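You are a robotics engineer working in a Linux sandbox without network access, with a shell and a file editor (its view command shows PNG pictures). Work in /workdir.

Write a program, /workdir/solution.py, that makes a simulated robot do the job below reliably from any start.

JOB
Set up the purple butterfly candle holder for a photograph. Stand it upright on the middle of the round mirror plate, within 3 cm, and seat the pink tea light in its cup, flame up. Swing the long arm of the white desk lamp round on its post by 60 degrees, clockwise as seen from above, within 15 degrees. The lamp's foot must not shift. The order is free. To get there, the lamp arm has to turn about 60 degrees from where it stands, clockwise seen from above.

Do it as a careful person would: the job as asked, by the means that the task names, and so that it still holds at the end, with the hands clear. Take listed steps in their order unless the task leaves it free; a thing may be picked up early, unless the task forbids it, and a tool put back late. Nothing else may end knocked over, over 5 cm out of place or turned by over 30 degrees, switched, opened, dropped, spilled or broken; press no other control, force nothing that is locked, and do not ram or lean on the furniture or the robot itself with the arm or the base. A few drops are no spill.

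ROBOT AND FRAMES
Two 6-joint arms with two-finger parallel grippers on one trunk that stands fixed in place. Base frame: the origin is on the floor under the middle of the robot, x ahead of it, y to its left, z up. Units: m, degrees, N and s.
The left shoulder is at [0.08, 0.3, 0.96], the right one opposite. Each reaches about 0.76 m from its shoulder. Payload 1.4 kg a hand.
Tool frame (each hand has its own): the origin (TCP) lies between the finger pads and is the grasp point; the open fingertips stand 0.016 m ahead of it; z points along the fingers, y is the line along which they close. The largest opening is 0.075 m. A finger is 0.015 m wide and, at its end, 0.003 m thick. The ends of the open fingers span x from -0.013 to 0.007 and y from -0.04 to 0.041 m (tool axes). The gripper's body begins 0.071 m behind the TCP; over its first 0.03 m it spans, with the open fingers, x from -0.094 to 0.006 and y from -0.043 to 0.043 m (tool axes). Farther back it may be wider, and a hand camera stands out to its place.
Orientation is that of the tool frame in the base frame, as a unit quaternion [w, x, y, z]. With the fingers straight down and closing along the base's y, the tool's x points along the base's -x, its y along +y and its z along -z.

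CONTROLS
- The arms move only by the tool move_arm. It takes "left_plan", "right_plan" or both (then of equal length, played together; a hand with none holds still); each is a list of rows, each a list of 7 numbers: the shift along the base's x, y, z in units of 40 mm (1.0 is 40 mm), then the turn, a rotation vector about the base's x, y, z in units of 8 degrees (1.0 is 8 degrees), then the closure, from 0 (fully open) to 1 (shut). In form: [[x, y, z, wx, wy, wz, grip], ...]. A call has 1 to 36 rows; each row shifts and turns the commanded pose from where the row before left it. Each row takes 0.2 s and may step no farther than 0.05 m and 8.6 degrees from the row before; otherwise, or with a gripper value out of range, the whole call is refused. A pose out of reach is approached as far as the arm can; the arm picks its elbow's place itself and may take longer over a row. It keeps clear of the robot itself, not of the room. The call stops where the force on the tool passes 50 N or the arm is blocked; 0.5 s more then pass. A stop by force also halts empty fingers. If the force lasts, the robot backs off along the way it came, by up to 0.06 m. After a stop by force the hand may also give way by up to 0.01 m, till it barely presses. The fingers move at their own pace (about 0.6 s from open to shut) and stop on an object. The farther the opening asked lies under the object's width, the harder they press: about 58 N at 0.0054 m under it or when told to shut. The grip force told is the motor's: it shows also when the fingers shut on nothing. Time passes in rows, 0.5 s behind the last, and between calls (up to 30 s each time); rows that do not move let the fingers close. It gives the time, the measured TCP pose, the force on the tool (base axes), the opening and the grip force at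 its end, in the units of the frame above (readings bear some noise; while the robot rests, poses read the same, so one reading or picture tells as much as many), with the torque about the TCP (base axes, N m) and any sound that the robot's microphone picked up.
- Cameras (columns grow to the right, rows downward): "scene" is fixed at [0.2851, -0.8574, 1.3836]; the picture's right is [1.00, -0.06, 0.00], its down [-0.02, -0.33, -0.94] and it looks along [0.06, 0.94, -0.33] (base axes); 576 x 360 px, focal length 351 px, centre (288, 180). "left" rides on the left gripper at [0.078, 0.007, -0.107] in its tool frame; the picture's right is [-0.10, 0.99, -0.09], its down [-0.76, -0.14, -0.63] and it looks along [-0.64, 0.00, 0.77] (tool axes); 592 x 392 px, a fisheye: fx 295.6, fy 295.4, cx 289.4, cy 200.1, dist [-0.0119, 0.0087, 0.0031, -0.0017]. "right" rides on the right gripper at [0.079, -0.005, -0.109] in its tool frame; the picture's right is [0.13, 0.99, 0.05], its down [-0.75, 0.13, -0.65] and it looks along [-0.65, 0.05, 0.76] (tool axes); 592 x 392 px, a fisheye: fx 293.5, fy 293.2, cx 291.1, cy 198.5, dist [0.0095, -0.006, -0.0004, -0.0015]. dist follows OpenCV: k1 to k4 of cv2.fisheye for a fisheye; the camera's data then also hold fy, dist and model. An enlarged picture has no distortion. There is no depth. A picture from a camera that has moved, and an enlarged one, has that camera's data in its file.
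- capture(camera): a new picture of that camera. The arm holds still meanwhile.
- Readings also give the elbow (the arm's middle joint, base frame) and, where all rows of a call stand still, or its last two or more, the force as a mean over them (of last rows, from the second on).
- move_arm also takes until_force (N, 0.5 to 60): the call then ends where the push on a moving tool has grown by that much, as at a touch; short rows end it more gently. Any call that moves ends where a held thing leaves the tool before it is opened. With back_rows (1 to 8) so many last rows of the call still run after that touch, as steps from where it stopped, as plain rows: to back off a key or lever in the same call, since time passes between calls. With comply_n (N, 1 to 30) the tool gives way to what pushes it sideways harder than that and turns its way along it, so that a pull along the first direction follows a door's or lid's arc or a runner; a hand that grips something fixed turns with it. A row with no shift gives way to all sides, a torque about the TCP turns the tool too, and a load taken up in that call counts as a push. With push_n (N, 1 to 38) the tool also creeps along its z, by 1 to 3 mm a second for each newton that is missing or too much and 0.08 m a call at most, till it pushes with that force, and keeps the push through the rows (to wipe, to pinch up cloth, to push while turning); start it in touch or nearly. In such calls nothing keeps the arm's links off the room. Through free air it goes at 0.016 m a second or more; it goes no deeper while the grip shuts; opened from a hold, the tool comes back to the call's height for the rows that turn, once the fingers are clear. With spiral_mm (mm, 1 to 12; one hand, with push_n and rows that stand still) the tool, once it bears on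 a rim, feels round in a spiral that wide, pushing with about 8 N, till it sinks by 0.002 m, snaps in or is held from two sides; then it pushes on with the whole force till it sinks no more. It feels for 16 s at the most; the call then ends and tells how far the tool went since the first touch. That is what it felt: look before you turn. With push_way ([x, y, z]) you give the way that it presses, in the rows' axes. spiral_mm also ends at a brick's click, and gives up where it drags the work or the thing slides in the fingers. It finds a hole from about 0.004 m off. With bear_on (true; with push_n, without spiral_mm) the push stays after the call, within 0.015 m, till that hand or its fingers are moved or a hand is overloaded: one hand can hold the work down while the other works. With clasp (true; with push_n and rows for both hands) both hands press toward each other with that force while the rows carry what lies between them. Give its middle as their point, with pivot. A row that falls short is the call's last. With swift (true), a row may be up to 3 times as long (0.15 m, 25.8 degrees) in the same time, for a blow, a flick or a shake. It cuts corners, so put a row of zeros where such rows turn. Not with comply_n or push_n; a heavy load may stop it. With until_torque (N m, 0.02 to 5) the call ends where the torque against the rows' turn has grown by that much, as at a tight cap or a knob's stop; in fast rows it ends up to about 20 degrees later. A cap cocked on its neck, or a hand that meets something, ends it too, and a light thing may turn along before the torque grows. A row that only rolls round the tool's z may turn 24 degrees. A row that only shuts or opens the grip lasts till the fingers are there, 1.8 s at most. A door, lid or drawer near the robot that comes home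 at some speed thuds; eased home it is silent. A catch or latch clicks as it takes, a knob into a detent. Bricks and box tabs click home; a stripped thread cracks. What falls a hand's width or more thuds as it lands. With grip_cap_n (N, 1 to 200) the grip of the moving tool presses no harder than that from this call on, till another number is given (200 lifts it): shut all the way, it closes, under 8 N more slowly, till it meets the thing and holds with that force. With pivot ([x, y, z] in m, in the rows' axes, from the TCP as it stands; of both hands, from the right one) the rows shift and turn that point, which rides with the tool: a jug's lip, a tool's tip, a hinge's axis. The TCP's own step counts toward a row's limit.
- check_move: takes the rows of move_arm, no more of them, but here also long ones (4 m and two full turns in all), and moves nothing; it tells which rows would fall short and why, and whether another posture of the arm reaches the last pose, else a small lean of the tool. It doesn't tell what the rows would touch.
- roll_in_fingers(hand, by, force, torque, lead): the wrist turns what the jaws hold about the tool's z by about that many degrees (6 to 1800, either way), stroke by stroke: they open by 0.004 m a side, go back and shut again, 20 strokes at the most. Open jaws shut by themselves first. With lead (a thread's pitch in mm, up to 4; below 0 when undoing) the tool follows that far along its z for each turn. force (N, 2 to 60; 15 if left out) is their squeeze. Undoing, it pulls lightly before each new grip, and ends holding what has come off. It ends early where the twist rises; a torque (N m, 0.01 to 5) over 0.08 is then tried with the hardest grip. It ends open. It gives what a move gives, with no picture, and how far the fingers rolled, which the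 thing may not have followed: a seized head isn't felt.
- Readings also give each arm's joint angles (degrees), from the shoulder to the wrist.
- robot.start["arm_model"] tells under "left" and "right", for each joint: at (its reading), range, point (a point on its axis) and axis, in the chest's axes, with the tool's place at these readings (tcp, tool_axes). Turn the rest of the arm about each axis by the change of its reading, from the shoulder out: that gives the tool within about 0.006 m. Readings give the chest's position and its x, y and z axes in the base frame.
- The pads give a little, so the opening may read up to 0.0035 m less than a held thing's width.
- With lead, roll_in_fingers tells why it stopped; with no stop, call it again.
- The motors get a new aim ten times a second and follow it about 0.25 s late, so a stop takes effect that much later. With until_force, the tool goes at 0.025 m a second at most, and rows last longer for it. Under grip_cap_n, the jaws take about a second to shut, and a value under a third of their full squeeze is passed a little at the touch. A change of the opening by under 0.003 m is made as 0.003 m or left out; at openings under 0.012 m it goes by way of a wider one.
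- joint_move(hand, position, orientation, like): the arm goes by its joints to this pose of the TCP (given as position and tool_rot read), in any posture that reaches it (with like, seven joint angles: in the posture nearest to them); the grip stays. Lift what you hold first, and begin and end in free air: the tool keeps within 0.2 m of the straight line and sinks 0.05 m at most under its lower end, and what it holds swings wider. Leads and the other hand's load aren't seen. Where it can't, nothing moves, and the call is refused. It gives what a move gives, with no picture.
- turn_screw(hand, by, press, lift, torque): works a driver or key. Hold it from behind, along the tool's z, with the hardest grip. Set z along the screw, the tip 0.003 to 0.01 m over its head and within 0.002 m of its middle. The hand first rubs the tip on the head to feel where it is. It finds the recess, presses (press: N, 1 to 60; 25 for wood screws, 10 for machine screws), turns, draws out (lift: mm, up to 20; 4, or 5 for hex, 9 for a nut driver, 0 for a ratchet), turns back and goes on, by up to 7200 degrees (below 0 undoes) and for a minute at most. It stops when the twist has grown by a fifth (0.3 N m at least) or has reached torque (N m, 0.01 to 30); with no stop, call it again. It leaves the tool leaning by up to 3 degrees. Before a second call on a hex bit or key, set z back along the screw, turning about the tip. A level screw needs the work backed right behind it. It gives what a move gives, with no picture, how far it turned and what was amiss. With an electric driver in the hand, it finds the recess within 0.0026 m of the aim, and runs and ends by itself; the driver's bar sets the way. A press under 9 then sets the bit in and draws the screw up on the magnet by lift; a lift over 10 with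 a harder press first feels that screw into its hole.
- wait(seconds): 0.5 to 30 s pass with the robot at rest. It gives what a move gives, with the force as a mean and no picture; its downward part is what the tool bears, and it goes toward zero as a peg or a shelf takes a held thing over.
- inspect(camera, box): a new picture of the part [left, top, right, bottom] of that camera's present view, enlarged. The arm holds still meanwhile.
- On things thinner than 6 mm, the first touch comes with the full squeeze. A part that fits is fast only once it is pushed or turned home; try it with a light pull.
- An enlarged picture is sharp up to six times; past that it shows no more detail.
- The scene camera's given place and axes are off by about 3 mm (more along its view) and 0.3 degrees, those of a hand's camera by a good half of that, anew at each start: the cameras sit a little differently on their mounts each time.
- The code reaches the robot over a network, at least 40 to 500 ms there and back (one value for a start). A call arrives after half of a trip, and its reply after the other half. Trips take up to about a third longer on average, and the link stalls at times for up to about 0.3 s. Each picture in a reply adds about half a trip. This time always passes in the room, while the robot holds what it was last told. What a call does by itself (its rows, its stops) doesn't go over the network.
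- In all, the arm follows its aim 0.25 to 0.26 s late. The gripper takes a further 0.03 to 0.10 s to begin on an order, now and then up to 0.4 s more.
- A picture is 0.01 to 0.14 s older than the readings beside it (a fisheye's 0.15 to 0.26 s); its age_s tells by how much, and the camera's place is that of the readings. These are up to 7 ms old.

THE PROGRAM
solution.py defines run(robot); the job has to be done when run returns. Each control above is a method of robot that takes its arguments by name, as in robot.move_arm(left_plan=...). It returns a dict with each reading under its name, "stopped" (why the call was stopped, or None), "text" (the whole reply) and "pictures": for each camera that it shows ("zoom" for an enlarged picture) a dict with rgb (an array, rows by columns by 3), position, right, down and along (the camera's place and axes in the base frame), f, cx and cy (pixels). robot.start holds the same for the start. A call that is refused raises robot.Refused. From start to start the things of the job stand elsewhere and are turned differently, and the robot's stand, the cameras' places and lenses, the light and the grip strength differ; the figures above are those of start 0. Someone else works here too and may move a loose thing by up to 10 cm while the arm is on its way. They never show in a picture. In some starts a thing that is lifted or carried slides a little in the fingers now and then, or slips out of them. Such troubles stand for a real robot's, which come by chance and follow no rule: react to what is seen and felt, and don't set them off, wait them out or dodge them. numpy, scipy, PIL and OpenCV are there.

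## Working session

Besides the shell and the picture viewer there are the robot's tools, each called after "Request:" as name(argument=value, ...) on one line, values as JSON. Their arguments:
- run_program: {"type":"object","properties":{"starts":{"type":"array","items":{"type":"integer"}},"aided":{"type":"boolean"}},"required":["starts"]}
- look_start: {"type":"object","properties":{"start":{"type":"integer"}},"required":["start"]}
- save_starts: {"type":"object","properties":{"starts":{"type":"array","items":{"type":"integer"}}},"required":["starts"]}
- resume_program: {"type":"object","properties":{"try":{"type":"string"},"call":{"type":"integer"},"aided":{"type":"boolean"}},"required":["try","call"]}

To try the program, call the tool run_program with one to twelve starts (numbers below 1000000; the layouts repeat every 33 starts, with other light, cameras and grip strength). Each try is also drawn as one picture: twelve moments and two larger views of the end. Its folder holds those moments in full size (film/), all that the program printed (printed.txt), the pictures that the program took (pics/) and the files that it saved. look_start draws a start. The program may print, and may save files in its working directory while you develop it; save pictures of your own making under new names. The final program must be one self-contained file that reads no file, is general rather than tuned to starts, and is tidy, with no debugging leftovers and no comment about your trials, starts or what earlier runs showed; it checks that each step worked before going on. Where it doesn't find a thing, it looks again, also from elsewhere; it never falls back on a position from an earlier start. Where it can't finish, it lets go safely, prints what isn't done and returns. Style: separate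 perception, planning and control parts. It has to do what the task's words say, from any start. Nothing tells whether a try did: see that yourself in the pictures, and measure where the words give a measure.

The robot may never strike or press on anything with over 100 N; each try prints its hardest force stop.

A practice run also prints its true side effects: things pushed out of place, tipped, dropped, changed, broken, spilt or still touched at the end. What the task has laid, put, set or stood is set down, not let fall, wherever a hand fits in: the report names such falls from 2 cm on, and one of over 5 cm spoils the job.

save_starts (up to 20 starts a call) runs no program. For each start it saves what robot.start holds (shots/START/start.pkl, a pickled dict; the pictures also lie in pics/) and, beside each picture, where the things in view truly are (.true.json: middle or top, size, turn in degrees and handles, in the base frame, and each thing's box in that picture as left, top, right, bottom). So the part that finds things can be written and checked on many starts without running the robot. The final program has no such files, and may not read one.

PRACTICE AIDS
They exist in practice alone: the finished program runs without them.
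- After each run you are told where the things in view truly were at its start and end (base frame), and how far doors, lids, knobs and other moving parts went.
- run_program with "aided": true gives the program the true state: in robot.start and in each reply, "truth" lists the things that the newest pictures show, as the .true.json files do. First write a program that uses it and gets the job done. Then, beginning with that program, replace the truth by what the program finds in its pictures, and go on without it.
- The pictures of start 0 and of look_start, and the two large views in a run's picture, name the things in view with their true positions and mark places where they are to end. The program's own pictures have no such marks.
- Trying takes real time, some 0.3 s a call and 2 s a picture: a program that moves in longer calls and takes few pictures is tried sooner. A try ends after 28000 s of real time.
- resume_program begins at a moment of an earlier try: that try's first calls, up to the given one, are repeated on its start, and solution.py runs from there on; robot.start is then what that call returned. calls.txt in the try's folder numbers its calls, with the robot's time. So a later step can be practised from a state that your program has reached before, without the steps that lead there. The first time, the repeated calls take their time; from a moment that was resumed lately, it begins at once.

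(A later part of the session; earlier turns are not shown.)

```bash
cd /workdir && cat src/55_plan.py src/35_search.py
```

```text
def hand_pose(point, yaw, lean, tool_point=(0, 0, 0)):
    """The pose at which a point of the tool lies on a point of the room."""
    return make_pose(point, hand_rotation(yaw, lean)) @ make_pose(np.negative(tool_point))


MARGIN = 0.035
TOO_TIGHT, IMPOSSIBLE = 3.5, 1000.0

# Each thing's room, as boxes in its own frame: their low and high corners.
BOUNDS = {
    "platform": [((-0.2, -0.43, -0.163), (0.165, 0.43, -0.097))],
    "holder": [((-0.045, -0.025, 0), (-0.02, 0.025, 0.095)), ((-0.024, -0.063, 0.04), (-0.003, 0.063, 0.107)),
               ((-0.03, -0.042, 0), (-0.012, 0.042, 0.04)), ((-0.012, -0.019, 0), (0.028, 0.019, CUP_RIM))],
    "light": [((-0.015, -0.015, 0), (0.015, 0.015, LIGHT_HEIGHT)), ((-0.003, -0.003, 0), (0.003, 0.003, FLAME_TIP))],
    "lamp": [((0, -0.03, ARM_HEIGHT - 0.02), (HEAD_END, 0.03, ARM_HEIGHT + 0.02))],
    "glue gun": [((-0.054, -0.023, 0), (0.098, 0.023, 0.135)), ((-0.092, -0.012, 0.1), (-0.054, 0.012, 0.12))],
}


def gap_to_box(low, high, points):
    beyond = np.maximum(low - points, points - high)
    return np.linalg.norm(np.maximum(beyond, 0), axis=-1) + np.minimum(beyond.max(axis=-1), 0)


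def crowding(gap, weight=16.0):
    return weight * np.clip(1 - gap / MARGIN, 0, 1) ** 3 + IMPOSSIBLE * (gap < 0) * (1 - gap / 0.01)


# Balls (x, y, z, radius) that cover a hand, in its tool frame.
HAND_BALLS = np.array(
    [(x, side * y, z, radius) for side in (1, -1) for x, y, z, radius in (
        (0, 0.031, 0.01, 0.007), (-0.01, 0.031, -0.01, 0.014), (-0.016, 0.032, -0.04, 0.022),
        (-0.05, 0.034, -0.055, 0.02), (-0.08, 0.036, -0.07, 0.018), (-0.016, 0.034, -0.08, 0.022))]
    + [(-0.044, 0, -0.11, 0.04), (-0.044, 0, -0.16, 0.036), (0.087, 0, -0.118, 0.019), (0.04, 0, -0.125, 0.012)])
# Balls that cover a carried thing, in its own frame.
LOADS = {"holder": np.array([(0, 0, 0.02, 0.042), (-0.012, 0.04, 0.08, 0.03), (-0.012, -0.04, 0.08, 0.03)]),
         "light": np.array([(0, 0, 0.02, 0.02)])}


def body_balls(poses, joints, load=()):
    """Centres and radii of balls that cover the hand, its load and the forearm, for each pose."""
    _, elbow, knuckle, wrist = np.moveaxis(joints, 1, 0)
    motor = wrist + 0.045 * unit(np.cross(wrist - knuckle, np.cross(UP, wrist - joints[:, 0])))
    links = [motor, wrist] + [knuckle + part * (elbow - knuckle) for part in np.linspace(0, 1, 5)]
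    balls = np.vstack([HAND_BALLS, *load])
    return (np.concatenate([place_each(poses, balls[:, :3]), np.stack(links, axis=1)], axis=1),
            np.r_[balls[:, 3], np.full(len(links), 0.042)])


@dataclass
class Space:
    """Judges poses and ways of one arm among the things and the other arm."""
    kinematics: Kinematics
    things: dict
    other_arm: tuple = None  # its balls' centres and radii
    load: np.ndarray = ()    # balls in the tool frame

    def without(self, *names):
        return replace(self, things={name: pose for name, pose in self.things.items() if name not in names})

    def carrying(self, name, in_hand):
        return replace(self.without(name), load=np.c_[place(in_hand, LOADS[name][:, :3]), LOADS[name][:, 3]])

    def cost(self, poses):
        """For each pose: 0 with room all round, growing as that gets tight, over IMPOSSIBLE where there is none."""
        poses = np.asarray(poses)
        _, joints, slack = self.kinematics.solve(poses)
        centres, radii = body_balls(poses, joints, self.load)
        cost = crowding((slack - 3) / 300, weight=3.0)
        for name in self.things.keys() & BOUNDS:
            local = place(inverse(self.things[name]), centres)
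            cost += crowding(np.min([gap_to_box(*corners, local) - radii for corners in BOUNDS[name]], axis=(0, 2)))
        if self.other_arm:
            apart = cdist(centres.reshape(-1, 3), self.other_arm[0][0]) - self.other_arm[1]
            cost += crowding((apart.min(axis=1).reshape(len(poses), -1) - radii).min(axis=1))
        return cost

    def _coordinates(self, pose):
        yaw, sway, lean = Rotation.from_matrix(pose[:3, :3] @ FINGERS_DOWN).as_euler("ZXY", degrees=True)
        outward = bearing(pose[:3, 3] - self.kinematics.base)
        return np.r_[pose[:3, 3], outward + wrap(yaw - outward), sway, lean]

    @staticmethod
    def _poses(coordinates):
        poses = np.tile(np.eye(4), (len(coordinates), 1, 1))
        poses[:, :3, :3] = Rotation.from_euler("ZXY", coordinates[:, 3:], degrees=True).as_matrix() @ FINGERS_DOWN
        poses[:, :3, 3] = coordinates[:, :3]
        return poses

    def route(self, start, goal, level=False):
        """The poses on the straight way from start to goal, bent as little as will do, and the worst one's cost."""
        ends = np.array([self._coordinates(start), self._coordinates(goal)])
        count = int(np.clip(max(distance(start, goal) / 0.015, np.abs(ends[1] - ends[0])[3:].max() / 6), 10, 30))
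        along = np.linspace(0, 1, count + 1)[1:, None]
        straight = ends[0] + along * (ends[1] - ends[0])
        bumps = np.hstack([np.interp(along, [0, 0.3, 0.7, 1], peak) for peak in ([0, 1, 0, 0], [0, 0, 1, 0])])
        freedom = np.array([0.06, 0.06, 0, 30, 0, 0] if level else [0.06, 0.06, 0.05, 30, 0, 15])

        def ways(bends):
            coordinates = straight + bumps @ (bends * freedom)
            coordinates[..., 2] = np.maximum(coordinates[..., 2], ends[:, 2].min())
            return self._poses(coordinates.reshape(-1, 6))

        good_enough = min(self.cost([start, goal]).max(), 1.5) + 0.2
        bend, random = np.zeros((2, 6)), np.random.default_rng(0)
        for spread in (1.2, 1.0, 0.7, 0.5, 0.3, 0.2):
            if not bend.any() and self.cost(ways(bend)).max() <= good_enough:
                break
            bends = bend + spread * random.normal(size=(60, 2, 6)) * np.linspace(0, 1, 60)[:, None, None] ** 0.5
            costs = self.cost(ways(bends)).reshape(len(bends), -1)
            bend = bends[np.argmin(costs.max(axis=1) + costs.mean(axis=1) + 0.05 * (bends ** 2).sum(axis=(1, 2)))]
        return list(ways(bend)), self.cost(ways(bend)).max()

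    def _overhead(self, pose):
        options = self._poses(self._coordinates(pose) + [(0, 0, 0.11, 0, 0, lean) for lean in (0, -12, -24, -36)])
        return options[np.argmin(self.cost(options))]

    def carrying_route(self, start, goal):
        """A level way, on which a load can't fall far; where that is too tight, one over the top of things."""
        way, cost = self.route(start, goal, level=True)
        if cost > max(TOO_TIGHT, 1 + self.cost([start, goal]).max()):
            stops = [start, self._overhead(start), self._overhead(goal), goal]
            legs, costs = zip(*(self.route(*ends) for ends in zip(stops, stops[1:])))
            if max(costs) < cost:
                return sum(legs, []), max(costs) + 2 * TOO_TIGHT
        return way, cost


@dataclass
class Grip:
    """How a thing is taken: by the two sides of a round wall, from above."""
    point: tuple  # in the thing's frame; the pads' PINCH comes to lie on it
    width: float
    lift: float   # how high over the desk it is carried


PINCH = (-0.002, 0, 0.009)
GRIPS = {"holder": Grip((CUP_X, 0, 0.0125), 2 * CUP_RADIUS, 0.03), "light": Grip((0, 0, 0.0155), 2 * LIGHT_RADIUS, 0.036)}
HOVER_HEIGHT = 0.13
BEFORE_CUP = 0.05  # the tea light is brought to this far in front of the cup


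@dataclass
class Reach:
    """A hand's attitude at a point where it takes or puts a thing, and on its way there from above."""
    yaw: float
    lean: float
    hover_lean: float
    cost: float = 0.0

    def at(self, point):
        return hand_pose(point, self.yaw, self.lean, PINCH)

    def above(self, point):
        """Higher than the holder's wings, with the point in the camera's view."""
        return hand_pose(point + HOVER_HEIGHT * UP - (0.015 - self.hover_lean / 500) * heading(self.yaw),
                         self.yaw, self.hover_lean, PINCH)


def plan_reach(space, point, yaws, lean, before=0.0):
    """The best attitude at a point that is come to from `before` it. `yaws` maps yaws to how unwelcome they are."""
    options = [Reach(yaw, lean, hover_lean, dislike - hover_lean / 100)
               for (yaw, dislike), hover_lean in itertools.product(yaws.items(), (0, -12, -24))]
    poses = [[option.at(point), option.at(point + 0.04 * UP), option.at(point + before + 0.025 * UP), option.above(point)]
             for option in options]
    for option, cost in zip(options, space.cost(np.vstack(poses)).reshape(len(options), -1).max(axis=1)):
        option.cost += cost
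    return min(options, key=lambda option: option.cost)


def yaws_at_cup(holder):
    """The yaws of a hand at which its fingers pass the holder's wings."""
    return {yaw_of(holder) + skew: (skew / 25) ** 2 for skew in range(-30, 31, 10)}


ANY_YAW = {yaw: (yaw / 120) ** 2 for yaw in range(-180, 180, 15)}
LEANS = (12, 5, -2, -8)


@dataclass
class Transfer:
    """Which arm takes a thing to a goal pose, and the hand's attitudes at both ends."""
    arm: str
    pick: Reach
    put: Reach
    goal: np.ndarray
    cost: float


def transfers(spaces, name, goals, into=None):
    """The ways of taking a thing to one of the goals, each a pose and a cost; `into` is the holder, if it is the goal."""
    grip, options = GRIPS[name], []
    for (arm, space), lean in itertools.product(spaces.items(), LEANS):
        thing = space.things[name]
        start = place(thing, grip.point)
        pick = plan_reach(space.without(name), start, yaws_at_cup(thing) if name == "holder" else ANY_YAW, lean)
        for goal, dislike in goals if pick.cost < IMPOSSIBLE else []:
            end = place(goal, grip.point)
            if into is None:
                put = plan_reach(space.without(name), end, {pick.yaw + yaw_of(goal) - yaw_of(thing): 0}, lean)
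            else:
                put = plan_reach(space.without(name, "holder"), end, yaws_at_cup(into), lean, BEFORE_CUP * into[:3, 0])
            stretch = np.linalg.norm([start, end] - space.kinematics.base, axis=1).sum()
            cost = pick.cost + put.cost + dislike + stretch + (1 - lean / LEANS[0]) ** 2
            options.append(Transfer(arm, pick, put, goal, cost))
    return sorted(options, key=lambda option: option.cost)


def best_transfer(spaces, name, goals, into=None):
    """The best of the transfers with the way between their ends counted in, or None."""
    best, limit = None, IMPOSSIBLE
    for option in transfers(spaces, name, goals, into):
        if option.cost >= limit:
            break
        space, grip = spaces[option.arm], GRIPS[name]
        grasp = option.pick.at(place(space.things[name], grip.point))
        end = option.put.at(place(option.goal, grip.point) + (0 if into is None else BEFORE_CUP * into[:3, 0]))
        end[2, 3] = grasp[2, 3]
        loaded = space.carrying(name, inverse(grasp) @ space.things[name])
        option.cost += loaded.carrying_route(raised(grasp, grip.lift), raised(end, grip.lift))[1]
        if option.cost < limit:
            best, limit = option, option.cost
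    return best


def seat_of(holder):
    return holder @ make_pose([CUP_X, 0, CUP_FLOOR])


def plan_light(spaces, things):
    return best_transfer(spaces, "light", [(seat_of(things["holder"]), 0)], things["holder"])


def plan_holder(spaces, things):
    """Take the holder onto the mirror, turned so that an arm can well bring the tea light afterwards."""
    goals = []
    for yaw in range(-60, 106, 15):
        goal = make_pose(things["mirror"][:3, 3] + MIRROR_HEIGHT * UP, yaw=yaw)
        dislike, later = (yaw / 90) ** 2, {**things, "holder": goal}
        if "light" in things and any(option.cost < IMPOSSIBLE for option in transfers(spaces, "holder", [(goal, 0)])):
            sequel = plan_light({arm: replace(space, things=later) for arm, space in spaces.items()}, later)
            dislike += sequel.cost if sequel else 30
        goals.append((goal, dislike))
    return best_transfer(spaces, "holder", goals)


def plan_handover(spaces, things, name):
    """Take a thing to a free spot of the desk that both arms reach."""
    others = [things[other][:2, 3] for other in ("holder", "mirror", "light") if other in things and other != name]
    spots = desk_grid((0.26, 0.35), (-0.12, 0.13), things["mirror"][2, 3], 0.04).reshape(-1, 3)
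    return best_transfer(spaces, name, [(make_pose(spot, yaw=yaw_of(things[name])), (spot[1] / 0.08) ** 2 + 10 * spot[0])
                                        for spot in spots if cdist([spot[:2]], others).min() > 0.115])


FORK = (-0.022, 0, -0.036)  # where the end of the lamp's head lies when the open fingers straddle it
FORK_PLAY = np.degrees((OPEN / 2 - HEAD_HALF_WIDTH) / HEAD_END)
LOOK_GAP, ENTRY_GAP = 0.1, 0.066


@dataclass
class Sweep:
    """How an arm's open fingers stand to the lamp's head, and how far they take it round."""
    arm: str
    base: np.ndarray
    lean: float
    skew: float  # how far the hand may turn from the head's line toward the arm's own
    angle: float

    def hand(self, lamp, gap=0.0):
        """The hand astride the head, level with the edge that it pushes, or drawn back from there by a gap."""
        point, inward = place(lamp, [HEAD_END, 0, ARM_HEIGHT + 0.01 * np.sign(self.angle)]), yaw_of(lamp) + 180
        yaw = inward + np.clip(wrap(bearing(point - self.base) - inward) / 2, -self.skew, self.skew)
        return hand_pose(point + gap * lamp[:3, 0], yaw, self.lean, FORK)


def turned(pose, angle):
    return pose @ make_pose(yaw=angle)


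def plan_sweep(spaces, lamp, angle):
    """Choose an arm and attitude that take the lamp's arm round by this angle, or else by a part of it."""
    steps = np.linspace(0, angle, 21)
    options = []
    for (arm, space), lean, skew in itertools.product(spaces.items(), (-90, -105, -75, -120), (0, 10, 20)):
        sweep = Sweep(arm, space.kinematics.base, lean, skew, angle)
        poses = [sweep.hand(turned(lamp, step), gap) for step in steps for gap in (-0.015, LOOK_GAP)]
        costs = np.maximum.accumulate(space.without("lamp").cost(poses).reshape(len(steps), -1).max(axis=1))
        for last, dislike in ((20, 0), (12, 2), (9, 3), (6, 4), (3, 5)):
            options.append((10 * costs[last] + dislike + abs(lean + 90) / 20 + (skew / 15) ** 2,
                            replace(sweep, angle=steps[last])))
    cost, sweep = min(options, key=lambda option: option[0])
    return sweep if cost < IMPOSSIBLE else None


def best_fit(fits, support, length):
    good = [fit for fit in fits if fit.support >= support and fit.length >= length]
    return max(good, key=lambda fit: fit.support * fit.length, default=None)


def track_holder(view, guesses, reach=0.008):
    fits = [fit_outline(HOLDER, view, guess, reach) for guess in guesses]
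    return best_fit([fit for fit in fits if overlap(HOLDER, fit.pose, view) > 0.45], 0.5, 0.12)


def find_holder(view, z):
    """Search a view for the holder standing at about height z."""
    guesses = []
    for spot, patch in coloured_patches(view, HOLDER.hue, z + 0.03, (0.0012, 0.06))[:2]:
        starts = [slide_onto(HOLDER, make_pose([*spot[:2], z], yaw=yaw), view, patch) for yaw in range(0, 360, 15)]
        guesses += [guess for _, guess in sorted(starts, key=lambda start: -start[0])[:3]]
    return track_holder(view, guesses)


def track_light(view, guesses, reach=0.005, shape=LIGHT):
    body = replace(shape, details=())
    fits = [fit_outline(shape, view, fit_outline(body, view, guess, reach, tilt=0.5).pose, 0.002) for guess in guesses]
    return best_fit([fit for fit in fits if overlap(shape, fit.pose, view) > 0.6], 0.5, 0.08)


def find_light(view, z):
    """Search a view for the tea light standing at about height z."""
    patches = coloured_patches(view, LIGHT.hue, z + LIGHT_HEIGHT, (0.0004, 0.004))[:3]
    return track_light(view, [slide_onto(LIGHT, make_pose([*spot[:2], z]), view, patch)[1] for spot, patch in patches])


def flame_offset(view, light):
    """How far to the side the flame is seen from where it would be, were the tea light at this pose."""
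    fit = fit_outline(FLAME, view, light, 0.003, tilt=0.0, lift=0.0)
    return distance(fit.pose, light) if fit.support > 0.4 else np.inf


class EdgeField:
    """Tells how clearly a view shows an edge at a place and in a direction, give or take `blur` pixels."""

    def __init__(self, view, blur):
        self.view = view
        across, down = np.gradient(view.colour, axis=(1, 0))
        uu, uv, vv = (cv2.GaussianBlur((a * b).sum(axis=2), (0, 0), blur)
                      for a, b in ((across, across), (across, down), (down, down)))
        self.field = ~view.hidden * (vv - uu - 2j * uv) / (uu + vv + 3 * np.median(uu + vv) + 1)
        self.field[[0, -1]] = self.field[:, [0, -1]] = 0

    def along(self, pixels, directions):
        directions = directions[..., 0] + 1j * directions[..., 1]
        return (self.view.lookup(self.field, pixels) * directions.conj() / (directions + 1e-12)).real

    def score_lines(self, places, points, tangents):
        """The mean edge score of line elements that are shifted to each of the places."""
        points = places[..., None, :] + points
        pixels = self.view.project(points)
        return self.along(pixels, self.view.project(points + 0.001 * tangents) - pixels).mean(axis=-1)

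    def score_ring(self, places, radius, z):
        points = ring(radius, z, count=32)
        return self.score_lines(places, points, np.cross(UP, points) / radius)

    def score_post(self, places):
        heights = np.linspace(0.03, ARM_HEIGHT, 12)[:, None] * UP
        beside = POST_RADIUS * unit(np.cross(UP, places - self.view.position))
        return sum(self.score_lines(places + side * beside, heights, UP) for side in (1, -1)) / 2

    def score_shape(self, shape, pose):
        _, pixels, normals = contour(shape, pose, self.view)
        return self.along(pixels, normals[:, ::-1] * [1, -1]).sum() * shape.spacing


def desk_grid(xs, ys, z, spacing):
    x, y = np.meshgrid(np.arange(*xs, spacing), np.arange(*ys, spacing))
    return np.dstack([x, y, np.full_like(x, z)])


def best_places(places, scores, count, apart=0.02):
    found = []
    for _ in range(count):
        found.append(places[np.unravel_index(np.argmax(scores), scores.shape)])
        scores = np.where(np.linalg.norm(places - found[-1], axis=-1) < apart, -np.inf, scores)
    return found


def track_mirror(view, guesses, support=0.55):
    return best_fit([fit_outline(MIRROR, view, guess, tilt=2, lift=0.01) for guess in guesses], support, 0.16)


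def find_mirror(view, z):
    """Search a hand's view for the mirror's round rim on the desk at height z."""
    places = desk_grid((0.1, 0.7), (-0.6, 0.6), z, 0.004)
    field = EdgeField(view, np.clip(0.002 * view.focal[0] / (view.position[2] - z), 1, 4))
    spots = best_places(places, field.score_ring(places, MIRROR_RADIUS, MIRROR_HEIGHT), 4)
    return track_mirror(view, [make_pose(spot) for spot in spots], support=0.72)


def spot_lamp(view, z):
    """The likeliest pose of the lamp on the desk at height z: first its post and foot, then its arm."""
    field = EdgeField(view, 1.2)
    places = desk_grid((0.35, 1.15), (-0.85, 0.85), z, 0.006)
    scores = field.score_post(places) + field.score_ring(places, FOOT_RADIUS, FOOT_HEIGHT / 2)
    return arm_bearings(field, best_places(places, scores, 1)[0], 1)[0]


def arm_bearings(field, foot, count):
    """The likeliest poses of the lamp with its foot at this place."""
    poses = np.array([make_pose(foot, yaw=yaw) for yaw in range(0, 360, 3)])
    scores = np.array([field.score_shape(LAMP_ARM, pose) for pose in poses])
    return [make_pose(foot, yaw=bearing(way)) for way in best_places(poses[:, :3, 0], scores, count, apart=0.2)]


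def measure_lamp(view, rough):
    """Measure the lamp in an enlarged view of all of it, trying it nearer and farther than the rough pose."""
    field = EdgeField(view, 2.0)
    away = unit((rough[:3, 3] - view.position) * [1, 1, 0])
    guesses = [guess for step in np.arange(-0.04, 0.041, 0.02) for guess in arm_bearings(field, rough[:3, 3] + step * away, 2)]
    return best_fit([fit_outline(LAMP, view, guess, tilt=0.1, lift=0.002) for guess in guesses], 0.6, 0.9)


def track_lamp(view, guess):
    """Measure the lamp in a view from below its head, trying many poses that are scattered round the guess."""
    scatter = np.random.default_rng(0).normal(size=(4000, 6)) * [0.015, 0.015, 0.015, 2.5, 2.5, 3.5]
    changes = np.tile(np.eye(4), (len(scatter), 1, 1))
    changes[:, :3, 3], changes[:, :3, :3] = scatter[:, :3], Rotation.from_rotvec(scatter[:, 3:], degrees=True).as_matrix()
    head = make_pose(HEAD.mean(axis=0))
    poses = guess @ head @ changes @ inverse(head)
    points, _, normals = contour(LAMP, guess, view)
    scores = EdgeField(view, 5.0).along(view.project(place_each(poses, points)), normals[:, ::-1] * [1, -1]).sum(axis=1)
    fits = [fit_outline(LAMP_FROM_BELOW, view, pose, 0.008, tilt=2.0) for pose in poses[np.argsort(-scores)[:16]]]
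    return best_fit([fit for fit in fits if distance(fit.pose @ head, guess @ head) < 0.05 and tilt_of(fit.pose) < 8], 0.6, 0.6)


def find_glue_gun(views, z):
    """The glue gun, by the gap that its foot leaves in its pale yellow mat, or None."""
    spacing = 0.005
    places = desk_grid((0.2, 1.0), (-0.8, 0.8), z, spacing)
    total, count = 0.0, 0.2
    for view in views:
        pixels = view.project(places)
        red, green, blue = cv2.split(sample(cv2.GaussianBlur(view.colour, (0, 0), 1.0), pixels))
        yellow = (np.minimum(red, green) - blue - np.abs(red - green)) / (green + 20) * (red < 1.07 * green)
        weight = (view.shows(pixels) & (green > 60)) / ((places - view.position) ** 2).sum(axis=2)
        total, count = total + weight * np.clip(yellow / 0.07, 0, 1), count + weight
    window = desk_grid((-0.22, 0.221), (-0.22, 0.221), 0, spacing)
    best, gun = 0.2, None
    for yaw in range(0, 360, 3):
        local = window @ turn([0, 0, yaw])
        outside = (np.abs(place(inverse(MAT), local))[..., :2] - MAT_HALF_SIZE).max(axis=2)
        foot = (np.abs(local[..., :2]) < GUN_FOOT_HALF_SIZE).all(axis=2)
        inner, border = (outside < 0) & ~foot, (outside >= 0) & (outside < 0.03) | foot
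        scores = cv2.filter2D(total / count, -1, inner / inner.sum() - border / border.sum(), borderType=cv2.BORDER_CONSTANT)
        if scores.max() > best:
            best, gun = scores.max(), make_pose(best_places(places, scores, 1)[0], yaw=yaw)
    return gun


def camera_shift(view, tool, opening):
    """How far a hand's camera sits from its given place, in tool axes, judged by where it sees the fingertips."""
    fit = fit_outline(fingertips_shape(opening), view, tool, reach=0.006, tilt=0.0, lift=0.05)
    return -place(inverse(tool), fit.pose[:3, 3]) if fit.support > 0.4 else np.zeros(3)


class Calibration:
    """How far the arms' joints stand from their readings, with the desk's height and the places of the things.

    A Kalman filter on two facts: what stands on the desk is level, and it is in one place from wherever it is seen.
    """
    SLOTS = {"left": range(6), "right": range(6, 12), "holder": (13, 14, 12), "mirror": (15, 16, 12), "light": (17, 18, 12)}
    ROUGHNESS = {"holder": 1.0, "mirror": 2.0, "light": 2.0}

    def __init__(self, kinematics, readings):
        self.kinematics = kinematics
        self.state = np.r_[np.zeros(12), readings["left"][2, 3] - 0.12, np.zeros(6)]
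        self.doubt = np.diag(np.square(2 * [1.0, 1.5, 1.5, 2.0, 2.0, 2.0] + [0.05] + 6 * [1.0]))
        for arm, reading in readings.items():
            self._update(self._slopes(arm, reading, reading[:3, 3])[:3], np.zeros(3), 0.006 ** 2 * np.eye(3))

    @property
    def desk(self):
        return self.state[12]

    def place_of(self, name):
        return self.state.take(self.SLOTS[name])

    def forget(self, name):
        for slot in self.SLOTS[name][:2]:
            self.doubt[slot] = self.doubt[:, slot] = np.eye(len(self.state))[slot]

    def _slopes(self, arm, reading, point):
        """How the state shifts a point that rides with the hand (three rows) and tips it (two rows)."""
        pivots, axes = self.kinematics[arm].joint_axes(reading)
        slopes = np.zeros((5, len(self.state)))
        slopes[:, self.SLOTS[arm]] = np.c_[np.radians(np.cross(axes, point - pivots)), axes[:, :2]].T
        return slopes

    def _update(self, slopes, error, noise):
        gain = self.doubt @ slopes.T @ np.linalg.inv(slopes @ self.doubt @ slopes.T + noise)
        self.state = self.state - gain @ error
        self.doubt = self.doubt - gain @ slopes @ self.doubt

    def learn(self, arm, reading, name, seen):
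        """Take in a thing that a hand's camera sees on the desk, and give its pose as it appears afterwards."""
        hand = self.true_pose(arm, reading)
        slopes = self._slopes(arm, reading, seen[:3, 3])
        slopes[:3, self.SLOTS[name]] = -np.eye(3)
        error = np.r_[seen[:3, 3] - self.place_of(name), np.degrees(np.cross(UP, seen[:3, 2]))[:2]]
        sight = seen[:3, 3] - place(hand, HAND_CAMERA)
        away, roughness = np.linalg.norm(sight), self.ROUGHNESS[name]
        noise = np.diag(np.square(3 * [0.001 + 0.008 * away] + 2 * [roughness * (0.4 + 3 * away)]))
        noise[:3, :3] += np.outer(sight, sight) * (roughness * (0.003 + 0.025 * away)) ** 2
        if error @ np.linalg.solve(slopes @ self.doubt @ slopes.T + noise, error) > 20:
            self.forget(name)
            noise *= 4
        self._update(slopes, error, noise)
        return self.true_pose(arm, reading) @ inverse(hand) @ seen

    def true_pose(self, arm, reading):
        error = np.eye(4)
        for pivot, axis, offset in zip(*self.kinematics[arm].joint_axes(reading), self.state[self.SLOTS[arm]]):
            rotation = turn(offset * axis)
            error = error @ make_pose(pivot - rotation @ pivot, rotation)
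        return error @ reading

    def reading_at(self, arm, pose):
        reading = pose
        for _ in range(3):
            reading = reading @ inverse(self.true_pose(arm, reading)) @ pose
        return reading
```

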